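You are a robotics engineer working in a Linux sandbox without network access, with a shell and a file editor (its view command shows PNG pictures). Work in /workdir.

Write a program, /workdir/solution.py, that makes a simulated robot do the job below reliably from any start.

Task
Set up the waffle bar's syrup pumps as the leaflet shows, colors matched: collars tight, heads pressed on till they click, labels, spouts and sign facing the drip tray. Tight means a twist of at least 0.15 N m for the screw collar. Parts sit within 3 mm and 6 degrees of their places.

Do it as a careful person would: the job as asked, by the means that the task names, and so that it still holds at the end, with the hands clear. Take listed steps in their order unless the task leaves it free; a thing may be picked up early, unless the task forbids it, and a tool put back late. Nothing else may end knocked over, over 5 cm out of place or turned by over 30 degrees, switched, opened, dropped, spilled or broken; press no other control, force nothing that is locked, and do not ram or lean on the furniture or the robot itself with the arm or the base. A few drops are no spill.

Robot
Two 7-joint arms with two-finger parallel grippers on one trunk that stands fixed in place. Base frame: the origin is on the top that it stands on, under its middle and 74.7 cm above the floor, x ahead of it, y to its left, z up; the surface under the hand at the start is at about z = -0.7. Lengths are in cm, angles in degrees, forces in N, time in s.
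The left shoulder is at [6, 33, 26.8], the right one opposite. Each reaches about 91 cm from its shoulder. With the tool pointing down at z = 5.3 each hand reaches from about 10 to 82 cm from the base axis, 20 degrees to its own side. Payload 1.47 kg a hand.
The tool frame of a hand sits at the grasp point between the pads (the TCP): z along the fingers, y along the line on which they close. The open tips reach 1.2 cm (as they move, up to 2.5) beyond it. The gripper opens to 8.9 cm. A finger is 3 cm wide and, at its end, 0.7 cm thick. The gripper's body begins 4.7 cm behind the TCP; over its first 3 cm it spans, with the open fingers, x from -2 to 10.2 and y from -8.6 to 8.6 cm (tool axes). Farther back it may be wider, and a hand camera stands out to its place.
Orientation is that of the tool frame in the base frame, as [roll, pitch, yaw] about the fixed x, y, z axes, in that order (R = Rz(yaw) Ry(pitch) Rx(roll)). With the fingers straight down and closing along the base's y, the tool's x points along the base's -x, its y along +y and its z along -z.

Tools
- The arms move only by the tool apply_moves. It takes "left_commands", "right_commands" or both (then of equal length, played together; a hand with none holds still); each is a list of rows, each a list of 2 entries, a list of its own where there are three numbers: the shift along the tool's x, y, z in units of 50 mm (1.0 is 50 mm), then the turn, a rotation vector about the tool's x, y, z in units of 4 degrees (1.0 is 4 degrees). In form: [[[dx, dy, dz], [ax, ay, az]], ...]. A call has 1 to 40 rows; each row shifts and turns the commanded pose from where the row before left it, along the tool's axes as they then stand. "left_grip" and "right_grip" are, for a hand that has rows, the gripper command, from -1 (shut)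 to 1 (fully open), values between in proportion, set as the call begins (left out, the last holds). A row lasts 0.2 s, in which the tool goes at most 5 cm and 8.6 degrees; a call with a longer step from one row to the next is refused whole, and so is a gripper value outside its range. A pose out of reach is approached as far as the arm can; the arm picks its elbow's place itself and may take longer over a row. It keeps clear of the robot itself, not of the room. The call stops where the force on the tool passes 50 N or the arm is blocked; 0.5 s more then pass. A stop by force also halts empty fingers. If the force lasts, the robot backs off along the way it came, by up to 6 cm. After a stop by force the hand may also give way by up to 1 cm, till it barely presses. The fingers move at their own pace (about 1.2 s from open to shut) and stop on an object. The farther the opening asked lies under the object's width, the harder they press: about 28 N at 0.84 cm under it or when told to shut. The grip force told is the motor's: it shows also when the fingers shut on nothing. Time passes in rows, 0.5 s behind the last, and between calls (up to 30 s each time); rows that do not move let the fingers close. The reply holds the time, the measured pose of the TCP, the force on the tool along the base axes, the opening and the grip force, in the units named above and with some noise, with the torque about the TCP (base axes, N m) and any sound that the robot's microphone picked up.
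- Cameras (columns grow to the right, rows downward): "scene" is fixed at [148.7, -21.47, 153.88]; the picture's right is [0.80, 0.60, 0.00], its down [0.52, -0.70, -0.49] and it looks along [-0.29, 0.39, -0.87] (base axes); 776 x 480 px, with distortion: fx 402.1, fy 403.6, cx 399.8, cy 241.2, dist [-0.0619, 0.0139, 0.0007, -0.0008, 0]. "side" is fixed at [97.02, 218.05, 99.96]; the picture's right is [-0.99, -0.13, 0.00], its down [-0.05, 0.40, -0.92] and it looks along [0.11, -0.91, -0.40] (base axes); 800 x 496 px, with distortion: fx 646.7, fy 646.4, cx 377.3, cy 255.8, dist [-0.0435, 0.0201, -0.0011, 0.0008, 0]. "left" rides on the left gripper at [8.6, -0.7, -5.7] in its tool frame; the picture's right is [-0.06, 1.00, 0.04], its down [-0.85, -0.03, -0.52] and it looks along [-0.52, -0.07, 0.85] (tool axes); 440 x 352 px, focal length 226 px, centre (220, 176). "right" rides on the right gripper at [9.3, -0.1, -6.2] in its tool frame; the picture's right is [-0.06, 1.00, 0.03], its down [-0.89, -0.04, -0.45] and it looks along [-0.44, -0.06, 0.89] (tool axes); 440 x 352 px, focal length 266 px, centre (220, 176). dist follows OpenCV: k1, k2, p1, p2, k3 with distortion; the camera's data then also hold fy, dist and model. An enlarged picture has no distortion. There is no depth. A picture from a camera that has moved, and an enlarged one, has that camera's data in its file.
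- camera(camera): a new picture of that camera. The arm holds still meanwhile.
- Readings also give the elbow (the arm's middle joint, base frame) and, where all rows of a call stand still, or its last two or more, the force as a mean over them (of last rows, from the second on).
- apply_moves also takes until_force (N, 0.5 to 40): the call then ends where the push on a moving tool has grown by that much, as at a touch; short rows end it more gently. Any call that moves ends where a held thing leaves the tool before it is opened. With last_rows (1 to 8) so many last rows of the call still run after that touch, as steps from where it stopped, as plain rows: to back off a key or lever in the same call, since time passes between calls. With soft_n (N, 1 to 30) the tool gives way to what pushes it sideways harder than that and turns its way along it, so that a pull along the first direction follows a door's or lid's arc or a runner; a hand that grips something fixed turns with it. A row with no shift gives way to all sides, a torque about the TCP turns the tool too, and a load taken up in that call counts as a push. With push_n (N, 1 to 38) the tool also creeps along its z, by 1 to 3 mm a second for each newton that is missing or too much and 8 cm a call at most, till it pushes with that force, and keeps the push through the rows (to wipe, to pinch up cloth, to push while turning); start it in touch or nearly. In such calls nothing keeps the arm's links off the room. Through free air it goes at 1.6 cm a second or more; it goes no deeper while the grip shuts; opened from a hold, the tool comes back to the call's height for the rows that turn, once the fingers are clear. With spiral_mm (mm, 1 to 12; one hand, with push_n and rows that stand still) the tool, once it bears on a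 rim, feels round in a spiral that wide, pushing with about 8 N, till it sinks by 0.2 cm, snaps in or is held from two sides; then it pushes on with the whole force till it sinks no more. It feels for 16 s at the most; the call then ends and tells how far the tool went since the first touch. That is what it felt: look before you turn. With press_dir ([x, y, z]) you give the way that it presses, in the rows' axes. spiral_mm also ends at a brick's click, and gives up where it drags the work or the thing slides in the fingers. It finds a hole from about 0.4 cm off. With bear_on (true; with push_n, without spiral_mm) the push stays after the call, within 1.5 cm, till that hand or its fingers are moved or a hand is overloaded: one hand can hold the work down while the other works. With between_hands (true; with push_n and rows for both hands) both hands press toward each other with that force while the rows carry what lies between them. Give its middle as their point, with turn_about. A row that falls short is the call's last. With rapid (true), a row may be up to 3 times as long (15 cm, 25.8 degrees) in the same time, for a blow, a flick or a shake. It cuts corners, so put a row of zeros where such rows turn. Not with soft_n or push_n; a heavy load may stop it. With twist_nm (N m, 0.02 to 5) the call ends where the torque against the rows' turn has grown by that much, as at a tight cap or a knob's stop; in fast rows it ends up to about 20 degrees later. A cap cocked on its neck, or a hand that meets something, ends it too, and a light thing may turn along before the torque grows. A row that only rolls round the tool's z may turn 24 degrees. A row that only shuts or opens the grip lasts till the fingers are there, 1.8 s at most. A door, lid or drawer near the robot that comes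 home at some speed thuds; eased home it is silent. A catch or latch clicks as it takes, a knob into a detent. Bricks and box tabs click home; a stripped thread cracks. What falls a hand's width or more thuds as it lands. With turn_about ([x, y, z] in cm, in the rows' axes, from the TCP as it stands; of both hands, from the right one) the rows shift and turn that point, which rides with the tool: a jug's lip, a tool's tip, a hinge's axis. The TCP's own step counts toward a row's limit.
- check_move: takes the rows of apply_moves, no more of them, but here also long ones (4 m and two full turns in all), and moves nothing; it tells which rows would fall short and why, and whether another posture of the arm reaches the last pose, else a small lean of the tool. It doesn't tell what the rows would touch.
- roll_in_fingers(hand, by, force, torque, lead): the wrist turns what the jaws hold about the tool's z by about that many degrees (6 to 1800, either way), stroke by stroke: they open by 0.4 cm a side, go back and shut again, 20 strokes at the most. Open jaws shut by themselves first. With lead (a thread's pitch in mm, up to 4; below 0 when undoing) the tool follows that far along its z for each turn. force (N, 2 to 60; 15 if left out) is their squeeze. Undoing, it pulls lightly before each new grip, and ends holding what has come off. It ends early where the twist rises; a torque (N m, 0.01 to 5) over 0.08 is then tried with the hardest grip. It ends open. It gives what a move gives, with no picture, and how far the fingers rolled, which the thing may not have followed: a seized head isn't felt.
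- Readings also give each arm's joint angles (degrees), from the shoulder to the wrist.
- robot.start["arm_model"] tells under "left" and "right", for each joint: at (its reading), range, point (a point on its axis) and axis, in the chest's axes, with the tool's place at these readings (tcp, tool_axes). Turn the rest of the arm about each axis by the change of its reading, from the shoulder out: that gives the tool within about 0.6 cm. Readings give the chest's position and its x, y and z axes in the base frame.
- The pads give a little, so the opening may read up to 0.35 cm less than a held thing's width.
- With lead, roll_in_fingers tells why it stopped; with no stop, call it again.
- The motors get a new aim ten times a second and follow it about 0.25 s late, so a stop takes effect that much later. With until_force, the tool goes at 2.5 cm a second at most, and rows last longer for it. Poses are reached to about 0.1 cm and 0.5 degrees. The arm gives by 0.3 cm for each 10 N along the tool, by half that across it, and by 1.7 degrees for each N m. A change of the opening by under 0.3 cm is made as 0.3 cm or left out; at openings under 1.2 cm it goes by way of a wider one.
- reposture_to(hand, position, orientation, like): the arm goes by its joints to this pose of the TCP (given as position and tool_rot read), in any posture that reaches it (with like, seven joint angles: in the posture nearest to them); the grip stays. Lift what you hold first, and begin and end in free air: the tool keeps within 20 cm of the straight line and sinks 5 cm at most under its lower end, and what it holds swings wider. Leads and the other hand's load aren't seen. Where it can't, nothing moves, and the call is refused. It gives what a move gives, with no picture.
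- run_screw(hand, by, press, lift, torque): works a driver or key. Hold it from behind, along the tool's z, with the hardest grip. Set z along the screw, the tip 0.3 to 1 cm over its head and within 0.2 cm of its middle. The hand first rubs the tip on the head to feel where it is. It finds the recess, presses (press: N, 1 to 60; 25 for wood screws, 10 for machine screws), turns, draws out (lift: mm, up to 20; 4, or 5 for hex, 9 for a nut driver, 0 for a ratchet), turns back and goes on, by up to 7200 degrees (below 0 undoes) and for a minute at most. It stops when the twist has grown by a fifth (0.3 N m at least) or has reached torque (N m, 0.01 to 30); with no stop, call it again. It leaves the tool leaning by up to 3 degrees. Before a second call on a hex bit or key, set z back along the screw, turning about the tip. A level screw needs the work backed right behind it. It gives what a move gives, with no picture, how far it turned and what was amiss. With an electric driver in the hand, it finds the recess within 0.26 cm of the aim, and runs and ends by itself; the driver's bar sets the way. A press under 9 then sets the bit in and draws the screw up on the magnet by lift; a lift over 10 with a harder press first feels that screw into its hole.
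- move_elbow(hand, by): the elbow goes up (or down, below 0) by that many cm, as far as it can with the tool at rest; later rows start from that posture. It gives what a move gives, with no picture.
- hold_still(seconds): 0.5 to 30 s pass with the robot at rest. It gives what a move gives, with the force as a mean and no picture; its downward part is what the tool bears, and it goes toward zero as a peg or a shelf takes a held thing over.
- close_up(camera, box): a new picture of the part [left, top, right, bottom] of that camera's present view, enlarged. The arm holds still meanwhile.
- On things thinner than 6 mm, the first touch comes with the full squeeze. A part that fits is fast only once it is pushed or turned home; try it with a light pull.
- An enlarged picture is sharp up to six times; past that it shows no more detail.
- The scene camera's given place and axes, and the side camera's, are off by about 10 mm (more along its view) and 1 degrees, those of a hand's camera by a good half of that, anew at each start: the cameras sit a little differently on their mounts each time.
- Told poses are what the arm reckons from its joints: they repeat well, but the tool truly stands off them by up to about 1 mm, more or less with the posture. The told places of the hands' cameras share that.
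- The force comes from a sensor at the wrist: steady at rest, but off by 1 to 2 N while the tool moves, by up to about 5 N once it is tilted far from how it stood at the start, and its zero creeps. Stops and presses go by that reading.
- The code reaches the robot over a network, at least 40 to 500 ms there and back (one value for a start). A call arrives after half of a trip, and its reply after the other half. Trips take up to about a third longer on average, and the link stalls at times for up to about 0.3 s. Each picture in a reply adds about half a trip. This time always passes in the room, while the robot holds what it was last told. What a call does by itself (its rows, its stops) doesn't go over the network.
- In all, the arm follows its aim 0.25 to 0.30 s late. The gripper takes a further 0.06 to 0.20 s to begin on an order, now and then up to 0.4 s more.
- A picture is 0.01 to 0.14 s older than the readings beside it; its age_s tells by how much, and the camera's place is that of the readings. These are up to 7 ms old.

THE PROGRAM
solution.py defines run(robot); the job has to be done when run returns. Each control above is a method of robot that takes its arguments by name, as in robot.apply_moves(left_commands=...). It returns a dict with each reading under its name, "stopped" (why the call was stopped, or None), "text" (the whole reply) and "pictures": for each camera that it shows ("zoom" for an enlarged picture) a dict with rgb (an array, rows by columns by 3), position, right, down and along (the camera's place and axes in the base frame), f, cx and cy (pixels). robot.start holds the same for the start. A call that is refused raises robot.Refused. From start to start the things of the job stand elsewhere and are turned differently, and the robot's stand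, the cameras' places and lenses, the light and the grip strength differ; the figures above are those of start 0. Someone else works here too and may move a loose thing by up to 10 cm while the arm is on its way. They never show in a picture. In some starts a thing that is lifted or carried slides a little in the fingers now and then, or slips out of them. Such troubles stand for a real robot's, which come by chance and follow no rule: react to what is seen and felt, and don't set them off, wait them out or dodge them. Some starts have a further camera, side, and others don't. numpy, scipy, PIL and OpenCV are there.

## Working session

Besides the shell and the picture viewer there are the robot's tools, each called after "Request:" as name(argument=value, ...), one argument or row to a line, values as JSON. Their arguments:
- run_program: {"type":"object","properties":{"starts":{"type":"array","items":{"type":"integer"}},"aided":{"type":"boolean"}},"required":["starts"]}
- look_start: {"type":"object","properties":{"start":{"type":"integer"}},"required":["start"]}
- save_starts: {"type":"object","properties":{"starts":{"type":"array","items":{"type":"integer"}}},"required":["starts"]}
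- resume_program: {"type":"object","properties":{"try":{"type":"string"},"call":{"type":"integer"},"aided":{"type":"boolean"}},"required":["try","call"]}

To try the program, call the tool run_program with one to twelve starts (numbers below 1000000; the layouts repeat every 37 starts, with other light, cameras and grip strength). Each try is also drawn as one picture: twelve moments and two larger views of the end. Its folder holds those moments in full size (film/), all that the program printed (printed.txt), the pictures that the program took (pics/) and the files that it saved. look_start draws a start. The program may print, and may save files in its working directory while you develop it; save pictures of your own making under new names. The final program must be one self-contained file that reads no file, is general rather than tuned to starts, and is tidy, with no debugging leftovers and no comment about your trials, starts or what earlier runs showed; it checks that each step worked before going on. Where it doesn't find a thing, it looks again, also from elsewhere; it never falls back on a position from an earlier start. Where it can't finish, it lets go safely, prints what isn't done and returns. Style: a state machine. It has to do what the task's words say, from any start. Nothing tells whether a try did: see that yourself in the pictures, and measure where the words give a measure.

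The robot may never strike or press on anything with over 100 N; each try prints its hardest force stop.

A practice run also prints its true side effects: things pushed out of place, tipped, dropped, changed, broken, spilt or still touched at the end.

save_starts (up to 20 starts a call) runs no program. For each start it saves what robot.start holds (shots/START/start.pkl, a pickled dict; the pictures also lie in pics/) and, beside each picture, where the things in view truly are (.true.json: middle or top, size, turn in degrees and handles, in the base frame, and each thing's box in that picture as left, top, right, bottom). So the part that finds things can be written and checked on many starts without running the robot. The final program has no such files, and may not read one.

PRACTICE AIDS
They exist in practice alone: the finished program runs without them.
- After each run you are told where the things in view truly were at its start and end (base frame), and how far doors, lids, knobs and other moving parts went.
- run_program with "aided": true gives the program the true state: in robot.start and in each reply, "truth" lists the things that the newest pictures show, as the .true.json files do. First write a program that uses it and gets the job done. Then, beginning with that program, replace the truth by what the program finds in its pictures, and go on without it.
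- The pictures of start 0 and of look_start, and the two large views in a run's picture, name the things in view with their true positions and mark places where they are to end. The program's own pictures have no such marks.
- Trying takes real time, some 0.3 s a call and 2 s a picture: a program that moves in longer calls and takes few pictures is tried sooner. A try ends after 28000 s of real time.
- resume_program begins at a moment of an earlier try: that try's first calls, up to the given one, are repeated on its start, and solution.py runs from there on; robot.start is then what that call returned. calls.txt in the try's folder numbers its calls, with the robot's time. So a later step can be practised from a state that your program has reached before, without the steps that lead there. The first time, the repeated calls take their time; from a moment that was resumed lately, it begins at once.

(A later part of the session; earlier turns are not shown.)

```bash
cd /workdir && cat src/p8_job.py
```

```text
# ------------------------------------------------------------------ the workplace

class Fitting:
    """How a part goes home.

    Its seat is so high over the board. It may touch from the entry above that, is in once it is no higher than snug,
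    may be let drop by a little, and may be turned by any of the spins.
    """

    def __init__(self, height, entry, snug, drop=0.0, spins=(0,)):
        self.height, self.entry, self.snug, self.drop, self.spins = height, entry, snug, drop, spins


FITTINGS = {"tray": Fitting(0.7, 0.7, 0.42, drop=0.3, spins=(0, 180)),
            "grate": Fitting(1.9, 0.6, 0.52, drop=0.45, spins=(0, 180)),
            "crock": Fitting(1.2, 2.6, 0.7),
            "barrel": Fitting(3.6, 6.6, 0.7, spins=ALL_ROUND),
            "collar": Fitting(9.3, 4.5, 1.0, spins=ALL_ROUND),
            "head": Fitting(12.35, 1.45, 1.15),
            "sign": Fitting(1.8, 2.0, 1.2)}
STOCK = [("sign", None, 1), ("grate", None, 1), ("tray", None, 1),
         *((name, colour, 1) for name in ("head", "crock") for colour in COLOURS), ("collar", None, 3), ("barrel", None, 3)]
TABLE = np.array([(18, -66), (82, 70)])
PATCHES = [((x, y), (x + 32, y + 34)) for x in (18, 50) for y in (-66, -32, 2, 36)]
SURVEY = [(38, 46, 42, -8, 80), (48, 22, 32, -90, 60), (70, 6, 30, 180, 55), (60, 14, 42, 180, 85),
          (58, 42, 42, 180, 80), (46, 42, 42, 180, 80), (40, -2, 32, 0, 72), (38, 22, 42, 8, 80)]
TRIES, TWIST = 9, 0.25


class Place:
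    """Where in the caddy one part has to end, and the place that it sits on."""

    def __init__(self, name, caddy, spot, colour=None, base=None):
        self.name, self.caddy, self.base, self.fitting = name, caddy, base, FITTINGS[name]
        self.title, self.colour = f"{colour} pump's {name}" if colour else name, None if KINDS[name].paint else colour
        self.spot = shift(*spot, self.fitting.height)
        self.part, self.secured, self.done, self.tries, self.failed = None, False, False, 0, []

    @property
    def seat(self):
        seat = self.caddy.pose @ self.spot
        if self.base and self.base.done:
            seat[:2, 3] = carry(self.base.part.pose, self.base.part.shape.corners[:, 2].max() * Z)[:2]
        return seat

    def misfit(self):
        """How far the part is off this place: sideways, up or down, tilted and spun."""
        shape, pose, seat, spins = self.part.shape, self.part.pose, self.seat, self.fitting.spins
        return (np.linalg.norm((carry(pose, shape.middle * Z) - carry(seat, shape.middle * Z))[:2]),
                np.abs(carry(pose, shape.corners) - carry(seat, shape.corners))[:, 2].max(),
                angle(pose[:3, 2], Z),
                0 if spins is ALL_ROUND else min(abs(turn_between(seat @ turn(spin * Z), pose)[2]) for spin in spins))

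    def holds(self):
        """Whether the part sits here as it should."""
        return bool(np.all(np.array(self.misfit()) < (0.45, 0.35, 5.5, 3.2 if self.name == "head" else 5.0)))

    def bears(self):
        """Whether a collar or a head is on its pump, if not yet home."""
        aside = np.linalg.norm((self.part.pose - self.seat)[:2, 3])
        return (self.name in ("collar", "head") and aside < 0.7 and angle(self.part.pose[:3, 2], Z) < 12
                and abs((self.part.pose - self.seat)[2, 3]) < self.fitting.snug)


def surroundings(thing, margin):
    """Points that enclose a thing with a margin."""
    corners = carry(thing.pose, thing.shape.corners)
    return np.vstack([corners + margin * way for way in (X, -X, Y, -Y)])


def area_round(spot, reach):
    return np.clip([spot[:2] - reach, spot[:2] + reach], *TABLE) + [[-1], [1]]


class Workplace:
    """The arms and what is known to stand on the table, with the means to get about and to look."""

    def __init__(self, robot):
        readings = dict(robot.start)
        self.robot, self.arms = robot, [Arm(robot, side, readings) for side in ("right", "left")]
        self.arm, self.board, self.caddy = self.arms[0], shift(42, 0, 0) @ turn(90 * Z), None
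        self.things, self.ghosts, self.places, self.views = [], [], [], []

    def other(self, arm):
        return self.arms[arm is self.arms[0]]

    def named(self, name):
        return [thing for thing in self.things if thing.name == name]

    def besides(self, *left_out, arms=True):
        """The known things but for these, the arms' pedestals, and the other arm."""
        return ([thing for thing in self.things if thing not in left_out] + (self.other(self.arm).body() if arms else [])
                + [Thing("pedestal", PEDESTAL, shift(*arm.shoulder)) for arm in self.arms])

    def obstacles(self, *left_out, arms=True):
        return Obstacles(self.board, self.besides(self.arm.held, *left_out, arms=arms))

    def travel(self, *poses):
        """Goes to the first of these poses that there is a way to."""
        for pose in poses:
            with contextlib.suppress(NoWay):
                return self.arm.travel(pose, self.obstacles())
        raise NoWay(f"the {self.arm.side} arm has no free way")

    def park(self):
        rests = [shift(36, 58 * self.arm.outward, z) @ turn(spin * Z) @ DOWN for z in (30, 40) for spin in (-90, 90)]
        if min(gap(self.arm.aim, rest)[0] for rest in rests) > 3:
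            self.travel(*sorted(rests, key=lambda rest: sum(gap(self.arm.aim, rest))))

    def use(self, arm):
        """Goes on with this arm, with the other one out of its way."""
        self.arm = self.other(arm)
        self.park()
        self.arm = arm

    def nearer(self, point):
        return self.arms[int(point[1] > -4 * self.arm.outward)]

    def open_spots(self, near, obstacles):
        """Spots on the board, and how cramped and how far from a point each is."""
        spots = carry(self.board, box(range(-32, 40, 3), range(-22, 3, 3), [0]))
        return spots, np.linalg.norm(spots - near, axis=1) / 20 + 4 * ramp(obstacles.tree.query(spots + 2 * Z)[0], 11, 4)

    def open_lies(self, part, obstacles):
        """Poses for a part on an open spot near the caddy: turned all ways, at its usual rest and tilted as it is."""
        spots, costs = self.open_spots(self.caddy.middle, obstacles)
        usual = turn(KINDS[part.name].rests[0].as_rotvec(degrees=True))
        for rest, yaw in itertools.product((usual, part.pose), range(0, 360, 45)):
            lie = turn(yaw * Z) @ rest
            under = (*carry(lie, part.shape.middle)[:2], carry(lie, part.shape.corners)[:, 2].min())
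            yield shift(*spots[costs.argmin()] - under) @ lie

    def look(self, points, framed, distance, earlier=(), front=None, subject=None):
        """A view of some points from a new side, enlarged to what is framed."""
        if not self.arm.held and self.arm.width < OPEN - 0.5:
            self.arm.line(shift(z=max(CRUISE - self.arm.height(self.obstacles(), self.arm.aim), 0)) @ self.arm.aim)
            self.arm.grip(OPEN)
        self.travel(*plan_looks(self.arm, points, distance, self.obstacles(), self.besides(subject, self.arm.held), earlier, front))
        view = self.arm.shoot(framed)
        if self.arm.held:
            view.screens.append(copy.copy(self.arm.held))
        return view

    def look_at(self, thing, earlier, front=None):
        return self.look(sprinkle(thing), surroundings(thing, 4), 19 + 0.6 * thing.shape.radius, earlier, front, thing)

    def look_round(self, spot, count=3, earlier=()):
        """The earlier views and so many more wide ones of the table round a spot."""
        views = list(earlier)
        for _ in range(count):
            views.append(self.look(box((-8, 0, 8), (-8, 0, 8), [self.board[2, 3] + 2]) + [*spot, 0], None, 27, views))
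        return views

    def tour(self, offset):
        """Views of the whole table, from both hands."""
        views = []
        for arm in self.arms:
            self.use(arm)
            for x, y, z, bearing, height in SURVEY:
                with contextlib.suppress(NoWay):
                    self.travel(arm.facing(eye_at((x, (y + offset) * arm.outward, z), (bearing + 2 * offset) * arm.outward, height, 0)))
                    if arm.width < OPEN - 0.5:
                        arm.grip(OPEN)
                    views.append(arm.shoot())
        return views

    def calibrate(self, views):
        """Finds the caddy, and sets the cameras' places right by it and their colours by the board."""
        lenses, best = [arm.lens for arm in self.arms], NOTHING
        for lens in lenses:
            lens.reset()
        for _, pose in distinct(search("caddy", None, views, [], self.board, [TABLE]))[:4]:
            for lens in lenses:
                lens.reset()
            for reach in (3, 1.5, 1, 0.5):
                pose, share = fit(CADDY, pose, views, reach=reach, slack=(3, 3, 2, 0.01, 0.01, 5), lenses=lenses)
            best = cheaper(best, (1 - share, pose, [lens.offset for lens in lenses]))
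        if best[0] > 0.58:
            raise Trouble("the caddy was not found")
        self.board, self.caddy = best[1], Thing("caddy", CADDY, best[1])
        self.things = [self.caddy, Thing("holders", HOLDERS, self.board)]
        wood = carry(self.board, box(range(-37, 43, 2), range(-27, 5, 2), [0]))
        for lens, offset in zip(lenses, best[2]):
            lens.offset = offset
            colours = np.vstack([view.colours(wood[view.shows(wood, self.things)]) for view in views if view.lens is lens])
            lens.cast = np.float32(np.median(colours, 0) - np.log([225, 200, 150]))

    def lacking(self):
        """The sorts of parts of which some are not known, and how many."""
        known = [(thing.name, thing.colour) for thing in self.things]
        return [(name, colour, count - known.count((name, colour))) for name, colour, count in STOCK
                if known.count((name, colour)) < count]

    def note(self, name, colour, count, views, areas, guesses=(), least=POSSIBLE):
        """Adds the likeliest things of a sort in these views to the known ones."""
        found = []
        for score, pose in search(name, colour, views, self.things, self.board, areas, guesses):
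            thing = Thing(name, KINDS[name].shape, pose, colour, least < SURE)
            score *= 0.6 ** sum(np.linalg.norm(ghost.middle - thing.middle) < 2.5 for ghost in self.ghosts if ghost.name == name)
            if not areas or np.all((TABLE[0] < thing.middle[:2]) & (thing.middle[:2] < TABLE[1])):
                found.append((score, thing))
        for score, thing in sorted(found, key=lambda each: -each[0]):
            if count and score > least and outside(self.named(name), sprinkle(thing), 0.3).mean() > 0.75:
                self.things.append(thing)
                count -= 1

    def note_lacking(self, views):
        """Adds the parts that are lacking, as far as these views show them in their holders or on the table."""
        racks = {"barrel": [self.board @ shift(*tube) @ shift(z=0.3) for tube in TUBES], "sign": [self.board @ shift(*STAND)]}
        for least, areas in ((SURE, [TABLE]), (SURE, [TABLE]), (POSSIBLE, PATCHES)):
            for name, colour, count in self.lacking():
                self.note(name, colour, count, views, areas, racks.get(name, ()), least)

    def refine(self, part, views):
        """Fits a part to these views; one that fits about as well upright stands so, and a round one keeps its spin."""
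        others, shape = self.besides(part), part.shape
        slips = np.arange(-5, 6) / 2 if part.name == "tray" else [0]
        fits = [fit(shape, part.pose @ shift(slip), views, others, 0.4) for slip in slips]
        pose, share = fits[np.argmax([share - 0.005 * abs(slip) for slip, (_, share) in zip(slips, fits)])]
        if part.name == "grate":
            pose, share = fit(shape, onto_slits(pose, views, others), views, others, 0.2)
        upright = frame((0, 0, 0), pose[:3, 0], Z)
        upright = placed(upright, carry(pose, shape.middle) - carry(upright, shape.middle))
        stray = shape.stray(pose, upright)
        upright, rival = fit(shape, upright, views, others, 0.3, (1, 1, 1, 0.01, 0.01, 15))
        if stray < (0.14 + shape.radius / 120) * (2.2 if rival > 0.85 * share else 1):
            lift = over_floor(self.board, carry(upright, shape.corners)).min()
            pose = shift(z=-lift * (abs(lift) < 0.3)) @ upright
        part.pose = frame(pose[:3, 3], part.pose[:3, 0], pose[:3, 2]) if FITTINGS[part.name].spins is ALL_ROUND else pose

    def examine(self, part, least):
        """Looks closely at a part from several sides, twice if it lies off the middle; one that isn't there is forgotten."""
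        self.use(self.nearer(part.middle))
        for _ in range(2):
            self.views, spot = [], part.middle
            while len(self.views) < 3:
                self.views.append(self.look_at(part, self.views))
            score, pose = search(part.name, part.colour, self.views, self.besides(part), self.board,
                                 [area_round(spot, part.shape.radius)], [part.pose], tumbles=4)[0]
            if score < least:
                self.things.remove(part)
                self.ghosts.append(part)
                return False
            part.pose, part.doubtful = pose, False
            if np.linalg.norm(part.middle - spot) < 2.5:
                break
        if part.name == "collar":
            part.pose = way_up(part.pose, self.views, self.besides(part))
        self.refine(part, self.views)
        return True

    def follow_caddy(self, views, areas=()):
        """Keeps track of the caddy, which may slide, and of what sits in it."""
        caddy, others = self.caddy, self.besides(self.caddy)
        if sum(len(view.outline(CADDY, caddy.pose, others)) for view in views) < 60:
            return
        poses = [pose for _, pose in distinct(search("caddy", None, views, others, self.board, areas, [caddy.pose]))[:4]] if areas else [caddy.pose]
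        pose, share = max((fit(CADDY, shift(z=self.board[2, 3] - pose[2, 3]) @ pose, views, others, 0.8, (1, 1, 0.001, 0.01, 0.01, 3))
                           for pose in poses), key=lambda each: each[1])
        if share < 0.32:
            raise Trouble("the caddy is not where it was")
        if np.any(np.greater(gap(pose, caddy.pose), (0.18, 0.8) if len(views) > 1 else (0.33, 1.3))):
            move = pose @ inverse(caddy.pose)
            for thing in [caddy] + [place.part for place in self.places if place.done]:
                thing.pose = move @ thing.pose

    def review_hold(self):
        """Looks whether the part has slid in the fingers, and allows for that."""
        arm, part = self.arm, self.arm.held
        slide = arm.imprint.slide(arm.shoot(surroundings(part, 1.5)), reach_of_tips(arm.width))
        if slide is not None:
            arm.hold = slide @ arm.hold
            part.pose = arm.pose @ arm.hold
        return slide is not None


# ------------------------------------------------------------------ the job

class Job(Workplace):
    """The state machine: each state is a method that gives the next one."""
< truncated lines 283-395 >
...)
        for least, reaches in ((SURE, [16]), (LIKELY, [9, 16]), (POSSIBLE, [9, 16, 26])):
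            if len(self.things) == known:
                views = self.look_round(spot, 3, views)
                self.note(place.name, place.colour, 1, views, [area_round(spot, reach) for reach in reaches], [last, place.seat], least)
        return self.choose

    def plan(self):
        """Chooses the arm and the grasp: to set the part in, else to lay it down handier, else to hand it over, else to shift it."""
        place, part = self.place, self.place.part
        if place.fitting.spins is ALL_ROUND:
            part.pose = frame(part.pose[:3, 3], Z + 0.01 * X, part.pose[:3, 2])
        obstacles = self.obstacles(part, arms=False)

        @functools.lru_cache(maxsize=None)
        def setting(arm, grasp):
            return plan_place(arm, inverse(grasp.pose), grasp.width, place, obstacles)[0]

        def passing(arm, grasp):
            return plan_meeting(arm, self.other(arm), inverse(grasp.pose), grasp.width, place, obstacles)[0]

        def laying(arm, grasp):
            return plan_lie(arm, grasp, lies, obstacles)[0] + np.linalg.norm(grasp.pose[:3, 3] - part.shape.middle) / 3

        def purposes():
            if len(place.failed) < 3:
                yield setting, None
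            spare = [Thing(part.name, part.shape, lie) for lie in self.open_lies(part, obstacles)]
            for setter in (self.arm, self.other(self.arm)):
                yield laying, [(plan_pick(setter, each, GRASPS[part.name], obstacles, [], setting)[0], each.pose) for each in spare]
            yield from ((passing, None), (laying, [(0, each.pose) for each in spare]), (setting, None))

        for purpose, lies in purposes():
            grasps = GRASPS[part.name] + PASSES[part.name] * (purpose is not setting)
            for arm in (self.arm, self.other(self.arm)):
                cost, self.grasp, self.opening = plan_pick(arm, part, grasps, obstacles, place.failed, purpose)
                if cost < np.inf:
                    self.use(arm)
                    self.aside = plan_lie(arm, self.grasp, lies, obstacles)[1] if lies else None
                    return self.pick
        return self.nudge

    def nudge(self):
        """Drags a part that can't be grasped toward the open, with the shut fingertips on top of it."""
        arm, place, self.opening = self.arm, self.place, OPEN
        tool, way = plan_nudge(arm, place.part, self.obstacles(place.part), place.failed)
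        place.tries += 1
        place.failed.append(tool)
        arm.grip(0)
        self.travel(shift(z=2) @ tool)
        if arm.line(shift(z=-0.6) @ tool, 0.1, until_force=3):
            arm.line(shift(*way) @ arm.aim, 0.3, until_force=10)
            place.part.pose = shift(*0.7 * (arm.aim - tool)[:2, 3]) @ place.part.pose
        arm.line(shift(z=4) @ arm.aim, 1.0)
        return self.choose

    def pick(self):
        """Makes sure that the part is still there, grasps it and lifts it."""
        arm, part, grasp = self.arm, self.place.part, self.grasp
        arm.grip(max(self.opening, 5))
        hover = plan_hover(arm, part, grasp, self.obstacles(part))
        self.place.failed.append(part.pose @ grasp.pose)
        self.travel(part.pose @ hover)
        view, others = arm.shoot(surroundings(part, 2)), self.besides(part)
        pose, share = fit(part.shape, part.pose, [view], others, 0.6, (0.5, 0.5, 0.03, 0.5, 0.5, 3))
        _, before = fit(part.shape, part.pose, self.views, others, 0.2)
        least = (0.3 if part.name == "collar" else 0.6) * 0.85 ** self.place.tries * before
        if view.shows(sprinkle(part), others).mean() > 0.3 and (share < least or gap(pose, part.pose)[0] > 0.5):
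            raise Trouble("the part is not where it was")
        if view.lens is self.views[0].lens:
            self.refine(part, self.views + [view])
        else:
            part.pose = pose
        self.lie, self.place.secured = part.pose, False
        self.seize(hover)
        self.place.failed.pop()
        if arm.line(shift(z=3.5) @ arm.aim, 0.5, until_force=20):
            arm.line(shift(z=-gap(arm.pose, self.lie @ grasp.pose)[0]) @ arm.aim, 0.5, until_force=20)
            self.let_go()
            raise Trouble("the part is caught")
        if self.aside is None:
            return self.carry_over
        self.lie = self.aside
        return self.put_down

    def seize(self, hover):
        """Moves in on the part from a pose beside it and shuts the fingers on it."""
        arm, part, grasp = self.arm, self.place.part, self.grasp
        goal = part.pose @ grasp.pose
        arm.grip(self.opening)
        arm.line(part.pose @ hover)
        if arm.line(goal, 0.3, until_force=5):
            if gap(arm.pose, goal)[0] > 0.3:
                raise Trouble("the fingers met something")
            arm.line(arm.aim @ shift(z=-0.15))
        arm.grip(0)
        if abs(arm.width - grasp.width) > min(0.3, 0.6 * grasp.width):
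            part.gone = arm.width < 0.4 * grasp.width
            self.ghosts += [part] * part.gone
            raise Trouble("the fingers did not get the part")
        arm.held, arm.held_width = part, arm.width
        arm.hold = shift(*(inverse(arm.pose) @ goal)[:3, 3] * (1, 0, 1)) @ inverse(grasp.pose)
        arm.imprint = Imprint(part.shape, arm.hold, arm.shoot(surroundings(part, 1.5)))

    def carry_over(self):
        """Brings the part over its place and lines it up by the hand's camera."""
        arm, place, self.arm.heard = self.arm, self.place, ""
        for _ in range(4):
            cost, spin, opening = plan_place(arm, arm.hold, arm.held_width, place, self.obstacles())
            if cost == np.inf:
                return self.hand_over
            over = turn(spin * Z) @ shift(z=place.fitting.entry + 1.5)
            self.travel(place.seat @ over @ inverse(arm.hold))
            self.follow_caddy([arm.shoot()])
            if not self.review_hold():
                break
        self.goal, self.opening = place.seat @ turn(spin * Z), opening
        arm.line(shift(z=place.fitting.entry + 0.7) @ self.goal @ inverse(arm.hold), 0.3, until_force=5)
        return self.insert

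    def hand_over(self):
        """Passes the part to the other hand, which takes it so that it can be set in."""
        giver, taker, part = self.arm, self.other(self.arm), self.place.part
        cost, pose, self.grasp = plan_meeting(giver, taker, giver.hold, giver.held_width, self.place, self.obstacles(arms=False))
        if cost == np.inf:
            return self.put_down
        self.travel(pose @ inverse(giver.hold))
        self.review_hold()
        self.arm, self.opening, hover = taker, self.grasp.width + 1.4, self.grasp.pose @ shift(z=-7)
        taker.grip(OPEN)
        self.travel(part.pose @ hover)
        view = taker.shoot(surroundings(part, 2))
        part.pose, share = fit(part.shape, part.pose, [view], self.besides(part), 0.6, (0.2, 0.2, 0.05, 0.3, 0.3, 2), taker.pose)
        giver.rows([STILL], giver.aim)
        self.seize(hover)
        giver.held, self.lie = None, self.place.seat
        giver.grip(giver.width + 1.2)
        giver.line(giver.aim @ shift(z=-8), 1.0)
        self.use(taker)
        return self.carry_over

    def put_down(self):
        """Lays the held part on a free spot of the board, to be grasped anew."""
        arm, obstacles = self.arm, self.obstacles()
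        tool, self.opening = self.lie @ inverse(arm.hold), arm.held_width + 1.2
        middle = carry(self.lie, arm.held.shape.middle)
        self.place.tries += 1
        self.place.failed.clear()
        spots, costs = self.open_spots(middle, obstacles)
        tools = [shift(*(spot - middle)[:2], 1 - arm.height(obstacles, tool)) @ tool for spot in spots]
        costs += strain_up_to(CRUISE, arm, tools, obstacles) + [9 * ramp(arm.room(obstacles, each), 2, 1) for each in tools]
        self.travel(*(shift(z=CRUISE - 1) @ tools[i] for i in np.argsort(costs)[:5]))
        self.set_free()
        return self.choose

    def set_free(self):
        """Lowers the held part until it bears, and lets go."""
        self.arm.line(shift(z=-0.6 - self.arm.height(self.obstacles(), self.arm.aim)) @ self.arm.aim, 0.2, until_force=4)
        self.let_go()

    def let_go(self):
        """Opens the fingers and draws them back."""
        arm = self.arm
        arm.held = None
        arm.grip(max(self.opening, arm.width + 0.6))
        arm.line(arm.aim @ shift(z=-5), 1.0)

    def above_seat(self):
        return self.arm.held.pose[2, 3] - self.goal[2, 3]

    def insert(self):
        """Lowers the part into its place, feeling for the opening where it lands on the rim."""
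        arm, place, snug = self.arm, self.place, self.place.fitting.snug
        arm.line(shift(z=-0.5) @ self.goal @ inverse(arm.hold), 0.12, until_force=4)
        if self.above_seat() > snug:
            felt = arm.rows([STILL] * 4, push_n=10, spiral_mm=4, press_dir=list(-arm.pose[2, :3]))
            if self.above_seat() > snug + 0.4 * ("sank" in str(felt)) and "snap" not in arm.heard:
                raise Trouble("the part does not go in")
        pose = place.part.pose
        if place.name == "head":
            arm.bear_down(16)
            place.secured = "snap" in arm.heard
        self.let_go()
        place.part.pose = placed(self.goal, (*pose[:2, 3], self.goal[2, 3]))
        return self.check if place.secured else {"collar": self.tighten, "head": self.press}.get(place.name, self.check)

    def over_pump(self, tips, width):
        """The easiest pose with the tool straight down on the part's axis and its fingertips so high over the seat."""
        spot = shift(*self.place.part.pose[:2, 3], self.place.seat[2, 3] + tips + reach_of_tips(width))
        tools = [spot @ turn(spin * Z) @ DOWN for spin in ALL_ROUND]
        costs = strain(self.arm, tools, self.obstacles()) + 1.5 * (self.arm.chain.solve(tools)[0][:, 6] > -10)
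        return tools[np.argmin(costs + [gap(tool, self.arm.aim)[1] / 180 for tool in tools])]

    def tighten(self):
        """Screws the collar down until the twist rises; one that came tight too soon is undone first."""
        arm, place = self.arm, self.place
        tool, self.opening = self.over_pump(0.95, 3.73), 5.5
        arm.grip(self.opening)
        self.travel(shift(z=5) @ tool)
        if arm.line(tool, 0.4, until_force=5):
            raise Trouble("the fingers met something")
        for by in [-360] * place.secured + [540] * 3:
            reply = arm.call("roll_in_fingers", hand=arm.side, by=by, force=15, torque=TWIST if by > 0 else 3 * TWIST, lead=3 * np.sign(by))
            place.secured = by > 0 and "rose to the torque" in str(why_stopped(reply))
            if place.secured:
                break
        self.let_go()
        if not place.secured:
            raise Trouble("the collar does not come tight")
        return self.check

    def aim_spout(self):
        """Turns a head on its stem until its spout faces the tray."""
        arm, place, part = self.arm, self.place, self.place.part
        if place.misfit()[3] > 2:
            part.pose, self.opening = frame(part.pose[:3, 3], part.pose[:3, 0], Z), 5.0
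            grasps = GRASPS["head"][:2]
            self.grasp = grasps[np.argmin(strain(arm, [part.pose @ grasp.pose for grasp in grasps], self.obstacles()))]
            hover = shift(z=5) @ self.grasp.pose
            self.travel(part.pose @ hover)
            self.seize(hover)
            arm.held, part.pose = None, placed(place.seat, part.pose[:3, 3])
            arm.line(part.pose @ inverse(arm.hold), twist_nm=0.3)
            self.let_go()
        return self.press

    def press(self):
        """Presses on the head with the shut fingertips until it clicks."""
        arm, place, self.arm.heard = self.arm, self.place, ""
        tool = self.over_pump(2.1, 0)
        arm.grip(0)
        self.travel(shift(z=3) @ tool)
        if not arm.line(tool, 0.15, until_force=4):
            raise Trouble("the head is not on its stem")
        arm.bear_down(20 if place.secured else 41)
        arm.line(shift(z=5) @ tool, 1.0)
        place.secured = place.secured or "snap" in arm.heard or place.tries > 2
        if not place.secured:
            raise Trouble("the head does not click")
        return self.check

    def check(self):
        """Looks whether the part sits at its place."""
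        place, part, views, wide = self.place, self.place.part, [], []
        while len(views) < 2:
            views.append(self.look_at(part, views, None if views else -self.caddy.pose[:3, 1]))
            wide.append(self.arm.shoot())
        self.follow_caddy(wide)
        others = self.besides(part)
        score, part.pose = search(part.name, part.colour, views, others, self.board, (), [part.pose, placed(part.pose, place.seat[:3, 3])])[0]
        self.refine(part, views)
        marked, sure = marked_way(part, views, others) if part.name in MARKS else (part.pose, True)
        if score < POSSIBLE or not place.holds() or sure and gap(marked, part.pose)[1] > 45:
            raise Trouble("the part does not sit right")
        place.done = True
        return self.choose

    def inspect(self):
        """Looks once more whether all parts still sit at their places."""
        self.inspections += 1
        points, views = np.vstack([sprinkle(place.part)[::10] for place in self.places]), []
        for side in (-1, 0, 1):
            views.append(self.look(points, points, 28, views, self.caddy.pose[:3, :3] @ (side, -1, 1)))
        self.follow_caddy(views)
        for place in self.places:
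            pose, share = fit(place.part.shape, place.part.pose, views, self.besides(place.part), 0.6, (0.2, 0.2, 0.2, 1, 1, 5))
            hidden = place.name in ("tray", "barrel")
            place.done = hidden or share > 0.15 and place.part.shape.stray(pose, place.part.pose) < 0.5
        return self.finish if all(place.done for place in self.places) else self.choose

    def recover(self):
        """Gets clear after a setback."""
        if not self.places:
            return self.survey if self.setbacks < 4 else self.finish
        arm = self.arm
        if not arm.held and arm.room(self.obstacles(), arm.pose) < 1.2:
            self.let_go()
        if self.other(arm).held:
            self.use(self.other(arm))
            return self.put_down
        if not arm.held:
            return self.choose
        spot = self.caddy.middle[:2]
        if self.place.tries % 2 and self.place.tries < TRIES:
            self.follow_caddy(self.look_round(spot), [area_round(spot, 26)])
            return self.carry_over
        return self.put_down

    def finish(self):
        """Lets go of what is held and takes both hands out of the way."""
        for self.arm in (self.arm, self.other(self.arm)):
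            if self.arm.held:
                self.set_free()
            self.park()


def run(robot):
    Job(robot).run()
```

```bash
cd /workdir && sed -n 278,400p src/p8_job.py
```

```text
# ------------------------------------------------------------------ the job

class Job(Workplace):
    """The state machine: each state is a method that gives the next one."""

    def __init__(self, robot):
        super().__init__(robot)
        self.place, self.grasp, self.opening, self.aside, self.lie, self.goal = None, None, OPEN, None, None, None
        self.setbacks = self.tours = self.seeks = self.inspections = 0

    def run(self):
        state = self.survey
        while state:
            try:
                state = state()
            except (Trouble, self.robot.Refused, ValueError, LookupError) as trouble:
                print(f"{self.place.title if self.place else 'survey'}: {trouble}")
                self.setbacks += 1
                if self.place:
                    self.place.tries += 1
                state = None if state == self.finish else self.finish if self.setbacks > 45 else self.recover
        missing = [place.title for place in self.places if not place.done] if self.places else ["everything"]
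        print(f"Not done: {', '.join(missing)}." if missing else "The syrup pumps are set up.")

    def next_tour(self):
        self.tours += 1
        return self.tour((9, 0, 5, -6)[self.tours % 4])

    def survey(self):
        """Finds the caddy, the leaflet behind it and the parts."""
        views = self.next_tour()
        self.calibrate(views)
        behind = [self.board @ shift(x, y, -0.8) @ turn(spin * Z) for x, y, spin in box(range(-10, 11, 4), range(17, 27, 3), (-6, 0, 6))]
        self.note("leaflet", None, 1, views, (), behind)
        for arm, leaflet in itertools.product(self.arms, self.named("leaflet")):
            arm.chain.mind(leaflet)
        self.note("sign", None, 1, views, (), [self.board @ shift(*STAND)])
        self.note_lacking(views)
        return self.read_labels

    def read_labels(self):
        """Reads which colour belongs in which pocket, and lists the places in the leaflet's order."""
        caddy, views, lead = self.caddy, [], 0.0
        patches = [box(x + np.linspace(-3.1, 3.1, 20), [-4.02], np.linspace(2.8, 3.6, 4)) for x in POCKETS]
        points = carry(caddy.pose, np.vstack(patches))
        while lead < 0.2:
            if len(views) > 3:
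                raise Trouble("the caddy's labels can't be read")
            views.append(self.look(points, None, 24, views, -caddy.pose[:3, 1]))
            shares = [{colour: wears(colour, caddy.pose, patch, views, self.besides(caddy)) or 0 for colour in COLOURS} for patch in patches]
            *_, (second, _), (first, order) = sorted((sum(share[colour] for share, colour in zip(shares, order)), order)
                                                     for order in itertools.permutations(COLOURS))
            lead = first - second
        self.places, row = [Place("tray", caddy, RECESS), Place("grate", caddy, GRATE_SEAT)], [None] * 3
        for name in ("crock", "barrel", "collar", "head"):
            row = [Place(name, caddy, (x, 0), colour, base) for x, colour, base in zip(POCKETS, order, row)]
            self.places += row
        self.places.append(Place("sign", caddy, SLOT))
        return self.take_stock

    def take_stock(self):
        """Looks closely at the doubtful parts, and for the lacking ones, since they may be in the way."""
        for part in sorted(self.things, key=lambda thing: -thing.middle[1]):
            if part.doubtful and part.name in FITTINGS:
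                part.doubtful = False
                self.examine(part, LIKELY * 0.93 ** self.seeks)
        return self.seek if self.lacking() and self.seeks < 2 else self.choose

    def seek(self):
        """Looks for the lacking parts in among the holders, and then over the whole table again."""
        spot = carry(self.board, np.mean(TUBES, 0))[:2]
        self.seeks += 1
        self.use(self.nearer(spot))
        views = self.look_round(spot, 5)
        for name, colour, count in self.lacking():
            self.note(name, colour, count, views, [area_round(spot, reach) for reach in (6, 10, 14)], least=0.5 * 0.9 ** self.seeks)
        if self.lacking():
            self.note_lacking(self.next_tour())
        return self.take_stock

    def choose(self):
        """Takes the next place of the leaflet's present step, and a part for it."""
        waiting = [place for place in self.places if not place.done]
        if not waiting:
            return self.inspect if self.inspections < 2 else self.finish
        self.place = place = min((each for each in waiting if each.name == waiting[0].name), key=lambda each: each.tries // 3)
        if place.tries > TRIES + 1:
            return self.finish
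        taken = [each.part for each in self.places]
        loose = [thing for thing in self.things if (thing.name, thing.colour) == (place.name, place.colour) and thing not in taken]
        place.part = place.part or max(loose, key=lambda thing: thing.middle[2], default=None)
        place.tries += not place.part
        return self.locate if place.part else self.seek

    def locate(self):
        """Sees exactly how the part lies."""
        place, part = self.place, self.place.part
        if part.gone:
            self.things.remove(part)
            return self.trace
        if not self.examine(part, LIKELY * 0.9 ** place.tries):
            place.tries += 1
            return self.trace
        while part.name in MARKS:
            part.pose, sure = marked_way(part, self.views, self.besides(part))
            if sure or len(self.views) > 5:
                break
            self.views.append(self.look_at(part, self.views, -part.pose[:3, 1]))
        if place.bears() and not (place.secured and place.holds()):
            return self.tighten if part.name == "collar" else self.aim_spout
        place.done = place.holds()
        return self.choose if place.done else self.plan

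    def trace(self):
        """Looks for a part round where it last was, from more and more sides."""
        place, last, spot = self.place, self.place.part.pose, np.clip(self.place.part.middle[:2], *TABLE)
        place.part, place.secured, views, known = None, False, [], len(self.things)
        for least, reaches in ((SURE, [16]), (LIKELY, [9, 16]), (POSSIBLE, [9, 16, 26])):
            if len(self.things) == known:
                views = self.look_round(spot, 3, views)
                self.note(place.name, place.colour, 1, views, [area_round(spot, reach) for reach in reaches], [last, place.seat], least)
        return self.choose
```

```bash
cd /workdir && cat src/p7_plan.py src/p3_arm.py
```

```text
# ------------------------------------------------------------------ planning

class Grasp:
    """A way to hold a part: the tool's pose in the part's frame, the width between the pads, and how poor a hold it is."""

    def __init__(self, pose, width, cost):
        self.pose, self.width, self.cost = pose, width, cost


def pinches(tips, width, tilt=0, cost=0.0, spins=(0, 180), about=np.eye(4)):
    """Grasps that close along y with the fingertips at a point, come from above tilted toward x, and are spun about z."""
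    tool = shift(*tips) @ turn(tilt * Y) @ DOWN @ shift(z=-reach_of_tips(width))
    return [Grasp(turn(spin * Z) @ about @ tool @ turn(flip * Z), width, cost) for spin in spins for flip in (0, 180)]


def tilted_pinches(middle, width, depths, tilts, spins, about=np.eye(4)):
    """Pinches round a point at several tilts and depths; the deep ones along the part's axis are the best."""
    return [grasp for tilt in tilts for k, depth in enumerate(depths)
            for grasp in pinches(middle - depth * turn(tilt * Y)[:3, 2], width, tilt,
                                 abs((tilt + 90) % 180 - 90) / 15 + 0.7 * k, spins, about)]


def shaft_pinches(start, width, tilts, depths, cost):
    """Pinches on a shaft from some height up; those in which the camera would see it end on are poor."""
    return [Grasp(grasp.pose, width, cost + 0.8 * k + 1.5 * (grasp.pose[2, 0] > 0.5))
            for tilt in tilts for k, depth in enumerate(depths if tilt else [0])
            for grasp in pinches((-depth, 0, start + 1.35 * np.sin(np.radians(tilt))), width, tilt, spins=ALL_ROUND)]


ALL_ROUND, SQUARE = range(0, 360, 15), range(0, 360, 90)
ACROSS = turn(90 * Z)
GRASPS = {
    "tray": [g for x in (0, 1, -1, 2, -2, 3.5, -3.5) for g in pinches((x, 2.56, 0.95), 0.29, cost=abs(x))],
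    "grate": [g for x in (0, 1, -1, 2, -2, 3, -3, 4.5, -4.5) for g in pinches((x, 0, 0.7), 5.4, cost=abs(x) / 2, spins=[0])],
    "crock": tilted_pinches(5.4 * Z, 5.4, (1.0, 0.3), (0, 15, 30, 45, 60), SQUARE),
    "barrel": shaft_pinches(7.25, 1.4, (0, 20, 35, 45, 55, 65, 75), (0.6, 0.35, 0.1), 0.0)
              + shaft_pinches(8.95, 0.73, (0, 50, 70), (0.7, 0.35), 3.0),
    "collar": tilted_pinches(0.8 * Z, 3.73, (0.45, 0.2), (0, 20, 45, 70), ALL_ROUND)
              + [g for x in (0.5, 0.9) for g in pinches((x, 0, 0.35), 3.73, cost=2 * x, spins=ALL_ROUND)],
    "head": tilted_pinches(1.95 * Z, 2.78, (1.0, 0.5, 0.2), (0, 20, -20, 45, -45, 70), [0], ACROSS)
            + [g for side in (20, -20) for g in pinches(0.95 * Z, 2.78, cost=1.5, spins=[90 + side])]
            + [g for x in (0.7, -0.7) for g in pinches((x, 0, 0.95), 2.78, cost=2, spins=(70, 90, 110))],
    "sign": tilted_pinches(8.5 * Z, 0.8, (1.8, 0.8), (0, 20, 45), (0, 180))
            + tilted_pinches(7.5 * Z, 5.6, (-0.3, -0.8, -1.1), (45, 60), (0, 180), ACROSS),
}
PASSES = {
    "tray": [g for x in (5, -5, 7, -7) for g in pinches((x, 0, 0.4), 5.4, cost=abs(x), spins=[0]) + pinches((x, 0, 1.2), 5.4, 180, abs(x), [0])],
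    "grate": [g for x in (3, -3, 6, -6) for g in pinches((x, 0, 0.4), 5.4, cost=abs(x), spins=[0]) + pinches((x, 0, 1.1), 5.4, 180, abs(x), [0])],
    "crock": [g for z, width in ((1.8, 5.4), (3.6, 5.4), (5.4, 5.4), (9.2, 2.8))
              for g in tilted_pinches(z * Z, width, (1.0, 0.3), range(0, 181, 15), SQUARE)],
    "barrel": tilted_pinches(4.6 * Z, 1.6, (0.5, 0.2), (90, 110, 135), ALL_ROUND)
              + [g for z, width in ((3.8, 1.6), (3.0, 1.6), (9.2, 1.4), (10.7, 0.73), (0.9, 0.6))
                 for g in tilted_pinches(z * Z, width, (0.45, 0.12), [82], ALL_ROUND)],
    "collar": tilted_pinches(0.8 * Z, 3.73, (0.4, 0.1), (90, 110, 135, 160, 180), ALL_ROUND)
              + tilted_pinches(0.78 * Y, 1.56, (0.6, -0.7), ALL_ROUND, [0], turn(90 * X)),
    "head": tilted_pinches(0.6 * Z, 1.85, (0.5, 0.1), (160, 180), ALL_ROUND)
            + tilted_pinches(-0.2 * Z, 1.85, (0.6, 0.3), (90, 115, 140), ALL_ROUND)
            + tilted_pinches(-0.6 * Z, 1.85, (0.4, 0.15), (74, 82), ALL_ROUND)
            + tilted_pinches(1.22 * Y, 2.45, (0.7, 0.3, -0.1), ALL_ROUND, [0], turn(90 * X))
            + tilted_pinches(1.96 * Z - 3.6 * X, 0.66, (0.7, 0.25), (0, 30, 150, 180), [0], ACROSS),
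    "sign": tilted_pinches(1.5 * Z, 0.8, (1.8, 0.8), (180, 160, 135), (0, 180))
            + [g for z in (0.5, 2.5, 5, 7.5, 9.5) for g in tilted_pinches(z * Z, 5.6, (0.2, -0.1), (80, 90, 100), (0, 180), ACROSS)],
}
MEETING, MOST_STRAIN = shift(48, 0, 40), 20.0


def sprinkle(thing):
    """A few points all over a thing."""
    return carry(thing.pose, thing.shape.skin[::len(thing.shape.skin) // 50])


def strain(arm, poses, obstacles):
    """How awkward these tool poses are for an arm: endless where it can't take them."""
    joints, reached, spines, bulges = arm.chain.solve(poses)
    room, brush = obstacles.link_room(spines), ramp(obstacles.tree.query(bulges)[0].min(0), SHOULDER_RADIUS + 2.2, SHOULDER_RADIUS - 0.8)
    lean = angle(np.array(poses)[:, :3, 2], -Z)
    cost = ((lean / 45) ** 2 + 3 * ramp(joints[:, 0] - arm.chain.shy, 0, -10) + 40 * brush ** 2
            + 2 * ramp(np.abs(joints[:, 6]), 140, 170) + 2 * ramp(joints[:, 3], 55, 36)
            + 2 * ramp(joints[:, 3], 160, 175) + 3 * ramp(room, 4, 0) + 2 * ramp(np.abs(joints[:, 4]), 70, 140))
    return np.where(reached & (room > 0) & (np.abs(joints[:, 6]) < 168) & (np.abs(joints[:, 5]) > 12), cost, np.inf)


def strain_up_to(rise, arm, poses, obstacles):
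    """The worst strain of these poses, of those so far over them, and of those drawn back from there."""
    raised = [shift(z=rise) @ pose for pose in poses]
    return strain(arm, poses + raised + [shift(z=-3) @ pose @ shift(z=-6) for pose in raised], obstacles).reshape(3, -1).max(0)


def squeeze(obstacles, pose, width, way):
    """How tight a fit it is all along the way to open round something of this width, and how wide to open."""
    best = (np.inf, width + 1)
    if obstacles.headroom(hand(width), pose) > 0.15:
        for play, cost in ((2.2, 0.0), (1.4, 0.4), (0.7, 1.5)):
            if cost < best[0] and obstacles.headroom(hand(width + play), pose) > 0.1:
                room = min([obstacles.room(hand(width), pose)] + [obstacles.room(hand(width + play), step @ pose) for step in way])
                best = min(best, (cost + 3 * ramp(room, 0.6, 0.0) if room > 0 else np.inf, width + play))
    return best


def back_along(pose):
    return [shift(*-distance * pose[:3, 2]) for distance in (0, 1.5, 3.5)]


def plan_place(arm, hold, width, place, obstacles):
    """The cost, the part's spin and the opening of the best way to set a held part at its place."""
    fitting, best = place.fitting, NOTHING
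    tools = [place.seat @ shift(z=fitting.drop) @ turn(spin * Z) @ inverse(hold) for spin in fitting.spins]
    if angle(tools[0][:3, 2], -Z) < 88:
        costs = strain_up_to(fitting.entry + 6, arm, tools, obstacles)
        for i in np.argsort(costs):
            if costs[i] < min(best[0], MOST_STRAIN):
                tight, opening = squeeze(obstacles, tools[i], width, back_along(tools[i]))
                best = cheaper(best, (costs[i] + tight, fitting.spins[i], opening))
    return best


def plan_lie(arm, grasp, lies, obstacles):
    """The cost and the pose of the best way to lay a held part down; each of the lies is a cost and a pose."""
    tools = [lie @ grasp.pose for _, lie in lies]
    costs = strain_up_to(CRUISE, arm, tools, obstacles) + [cost for cost, _ in lies]
    costs[[obstacles.headroom(hand(grasp.width + 1.2), tool) < -0.15 for tool in tools]] = np.inf
    return costs.min(), lies[costs.argmin()][1]


def plan_meeting(giver, taker, hold, width, place, obstacles):
    """The cost, the part's pose and the taker's grasp of a way to hand a part over so that it can be set at its place."""
    givers = Obstacles(np.eye(4), [Thing("hand", hand(width + play, whole), inverse(hold)) for play, whole in ((0, False), (1.2, True))])
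    takes = (take for take in sorted(GRASPS[place.name], key=lambda grasp: grasp.cost)
             if angle(take.pose[:3, 2], hold[2, :3]) > 72
             and all(givers.room(hand(take.width + play), take.pose) > 0.2 for play in (0, 1.4)))
    turns = [turn(yaw * Z) @ frame((0, 0, 0), X, taker.outward * Y) @ turn((spin + 7) * Z) for yaw in (-25, 0, 25) for spin in range(0, 360, 30)]
    for take in itertools.islice(takes, 4):
        rest = take.cost + plan_place(taker, inverse(take.pose), take.width, place, obstacles)[0]
        if rest < np.inf:
            poses = [MEETING @ each @ inverse(frame(take.pose[:3, 3], hold[1, :3] + 0.1 * hold[0, :3], hold[2, :3] - take.pose[:3, 2])) for each in turns]
            costs = (strain(giver, [pose @ inverse(hold) for pose in poses], obstacles)
                     + strain(taker, [pose @ take.pose for pose in poses], obstacles))
            if costs.min() < np.inf:
                return rest + costs.min() / 10, poses[costs.argmin()], take
    return NOTHING


def plan_pick(arm, part, grasps, obstacles, failed, then):
    """The cost, the grasp and the opening of the best way to pick up a part, unlike the tool poses that failed.

    then(arm, grasp) tells what the rest costs.
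    """
    grasps = [grasp for grasp in grasps if angle((part.pose @ grasp.pose)[:3, 2], -Z) < 66
              and obstacles.headroom(hand(grasp.width), part.pose @ grasp.pose) > 0.15]
    tools, picks, best = [part.pose @ grasp.pose for grasp in grasps], [], NOTHING
    if not grasps:
        return best
    costs = strain_up_to(CRUISE, arm, tools, obstacles)
    costs += [grasp.cost + abs(angle(tool[:3, 1], Z) - 90) / 15 for grasp, tool in zip(grasps, tools)]
    costs += [3 * sum(gap(tool, miss)[0] < 1 and abs(tool[:3, 1] @ miss[:3, 1]) > 0.9 for miss in failed) for tool in tools]
    for i in np.argsort(costs)[:np.isfinite(costs).sum()]:
        if len(picks) < 24:
            tight, opening = squeeze(obstacles, tools[i], grasps[i].width, back_along(tools[i]) + [shift(z=2), shift(z=5)])
            picks += [(costs[i] + tight, grasps[i], opening)] * bool(tight < np.inf)
    for cost, grasp, opening in sorted(picks, key=lambda pick: pick[0]):
        if cost < best[0]:
            best = cheaper(best, (cost + then(arm, grasp), grasp, opening))
    return best


def plan_hover(arm, part, grasp, obstacles):
    """The nearest pose behind a grasp, in the part's frame, down to which the hand can come past the part and other things."""
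    behind = min(carry(inverse(grasp.pose), part.shape.corners)[:, 2].min(), 0)
    hovers = [grasp.pose @ shift(z=behind - back) for back in (4, 6, 8)]
    return max(hovers, key=lambda hover: min(0.3, *(arm.room(obstacles, shift(z=up) @ part.pose @ hover) for up in (0, 3))))


def plan_nudge(arm, part, obstacles, failed):
    """A tool pose with the shut fingertips on top of a part, and the way along which to drag it clear of other things."""
    tops = sorted(sprinkle(part), key=lambda point: 0.2 * np.linalg.norm(point - part.middle) - point[2])[:12:2]
    touches = [Grasp(inverse(part.pose) @ shift(*top) @ touch.pose, 0, touch.cost + rank / 2)
               for rank, top in enumerate(tops) for touch in tilted_pinches(0 * Z, 0, [0], (0, 25), range(0, 360, 30))]
    touch = plan_pick(arm, part, touches, obstacles, failed, lambda *_: 0)[1]
    if not touch:
        raise Trouble("there is no way to get at the part")
    tool = part.pose @ touch.pose

    def freedom(way):
        steps = [shift(*way * share) for share in (0.3, 0.6, 1)]
        return (sum(obstacles.room(part.shape, step @ part.pose) + obstacles.room(hand(0), step @ tool, 1.0)
                    + BOARD.distance(carry(inverse(obstacles.board) @ step, sprinkle(part))).min(initial=2) for step in steps)
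                - np.linalg.norm(part.middle + way - MEETING[:3, 3]) / 4)

    return tool, max((4 * turn(bearing * Z)[:3, 0] for bearing in ALL_ROUND), key=freedom)


def eye_at(target, bearing, height, distance):
    """A camera that looks at a target along a bearing, from so many degrees above it."""
    return shift(*target) @ turn(bearing * Z) @ turn((height - 90) * Y) @ frame(distance * Z, Y, -Z)


def plan_looks(arm, points, distance, obstacles, screens, earlier, front):
    """Tool poses from which the camera sees these points past the screens, and from another side than in the earlier views."""
    target = (points.min(0) + points.max(0)) / 2
    eyes = [eye_at(target, bearing, height, distance + more)
            for bearing in range(0, 360, 20) for height in (42, 54, 66, 80) for more in (0, 3, 9)]
    tools = [arm.facing(eye) for eye in eyes]
    places = np.array(eyes)[:, :3, 3] - target
    costs = 0.5 * strain(arm, tools, obstacles) + np.linalg.norm(places, axis=1) / 7 + 1.5 * ramp(angle(places, Z), 45, 10)
    costs += [gap(arm.aim, tool)[1] / 150 for tool in tools]
    costs += sum(5 * ramp(angle(places, view.pose[:3, 3] - target), 65, 0) for view in earlier)
    if front is not None:
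        costs += angle(places, front) / 12
    best = [(np.inf, None)] * 4
    for i in np.argsort(costs):
        if costs[i] < best[-1][0] and arm.height(obstacles, tools[i]) > CRUISE and arm.room(obstacles, tools[i]) > 1.9:
            hidden = 1 - in_sight(points, eyes[i][:3, 3], screens, 0.0).mean()
            best = sorted(best + [(costs[i] + 6 * hidden, tools[i])], key=lambda way: way[0])[:-1]
    return [tool for _, tool in best if tool is not None]


# ------------------------------------------------------------------ arms

SPINE, LINK_RADIUS, SHOULDER_RADIUS = [1, 3, 5, 6], 6.0, 5.3


class Chain:
    """An arm's kinematics, for many postures at once.

    The shoulder's housing stands out inward; with the first joint under the angle named shy it may brush something.
    """

    def __init__(self, model, chest, chest_axes):
        axes = np.array(chest_axes)
        self.zero = np.array(model["at"])
        self.limits = np.array(model["range"])
        self.points = np.array(chest) + np.array(model["point"]) @ axes
        self.axes = unit(np.array(model["axis"]) @ axes)
        tool = np.array(model["tool_axes"]) @ axes
        self.tool = frame(np.array(chest) + np.array(model["tcp"]) @ axes, tool[0], tool[2])
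        self.shy = 24.0

    def mind(self, thing):
        """Sets how far the shoulder can turn outward before its housing gets to a thing."""
        angles = np.arange(24, -91, -3)
        housings = self.points[0] + [turn(each * self.axes[0])[:3, 1] * -8.5 * np.sign(self.points[0, 1]) for each in angles]
        clear = cKDTree(carry(thing.pose, thing.shape.skin)).query(housings)[0] > LINK_RADIUS
        self.shy = float(angles[max(np.cumprod(clear).sum() - 1, 0)])

    def forward(self, joints):
        """Tool poses, and a point on each joint's axis with its direction."""
        R, p = np.tile(np.eye(3), (len(joints), 1, 1)), np.zeros((len(joints), 3))
        points, axes = [], []
        for k in range(7):
            points.append(R @ self.points[k] + p)
            axes.append(R @ self.axes[k])
            R = R @ Rotation.from_rotvec(np.outer(joints[:, k] - self.zero[k], self.axes[k]), degrees=True).as_matrix()
            p = points[-1] - R @ self.points[k]
        T = np.tile(np.eye(4), (len(joints), 1, 1))
        T[:, :3, :3], T[:, :3, 3] = R, p
        return T @ self.tool, np.stack(points, 1), np.stack(axes, 1)

    def solve(self, goals):
        """Elbow-up postures for these tool poses, which of them get there, points along their links, and where the upper arm bulges."""
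        goals = np.array(goals)
        out = goals[:, :3, 3] - 24.7 * goals[:, :3, 2] - self.points[0]
        rest = np.tile([0.0, 5, 0, 100, 0, 80, 0], (len(goals), 1))
        bearing = np.degrees(np.arctan2(out[:, 1], out[:, 0])) * self.axes[0, 2]
        rest[:, 0] = np.maximum(bearing, self.shy + 3)
        rest[:, 2] = bearing - rest[:, 0]
        springs = np.where(rest[:, 2:3] < 0, [0.8, 0, 0, 0, 0, 0, 0], [0.2, 0, 0.2, 0, 0.1, 0, 0])
        joints = rest.copy()
        T, _, axes = self.forward(joints)
        seen = np.einsum("nji,nj->ni", T[:, :3, :3], goals[:, :3, 0])
        joints[:, 6] = np.degrees(np.arctan2(seen[:, 1], seen[:, 0])) * np.sum(axes[:, 6] * T[:, :3, 2], 1)
        for step in range(30):
            T, points, axes = self.forward(joints)
            twist = Rotation.from_matrix(goals[:, :3, :3] @ T[:, :3, :3].transpose(0, 2, 1)).as_rotvec()
            miss = np.hstack([goals[:, :3, 3] - T[:, :3, 3], 25 * twist])
            J = np.concatenate([np.cross(axes, T[:, None, :3, 3] - points), 25 * axes], 2)
            pull = np.radians(rest - joints) * springs * (step < 20)
            wanted = miss - np.einsum("nkd,nk->nd", J, pull)
            move = pull + (J @ np.linalg.solve(J.transpose(0, 2, 1) @ J + 4 * np.eye(6), wanted[..., None]))[..., 0]
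            joints += np.degrees(move / np.maximum(1, np.abs(move).max(1, keepdims=True) / 0.35))
            joints[:, :6] = np.clip(joints[:, :6], self.limits[:6, 0] + 6, self.limits[:6, 1] - 6)
            joints[:, 3] = np.maximum(joints[:, 3], 36)
        joints[:, 6] = (joints[:, 6] + 180) % 360 - 180
        housings = points[:, 1] - 6.8 * np.sign(self.points[0, 1]) * axes[:, 1]
        bulges = [housings + along * unit(points[:, 2] - points[:, 1]) for along in (4, 6, 8)]
        return joints, np.linalg.norm(miss, axis=1) < 0.15, points[:, SPINE], bulges
```

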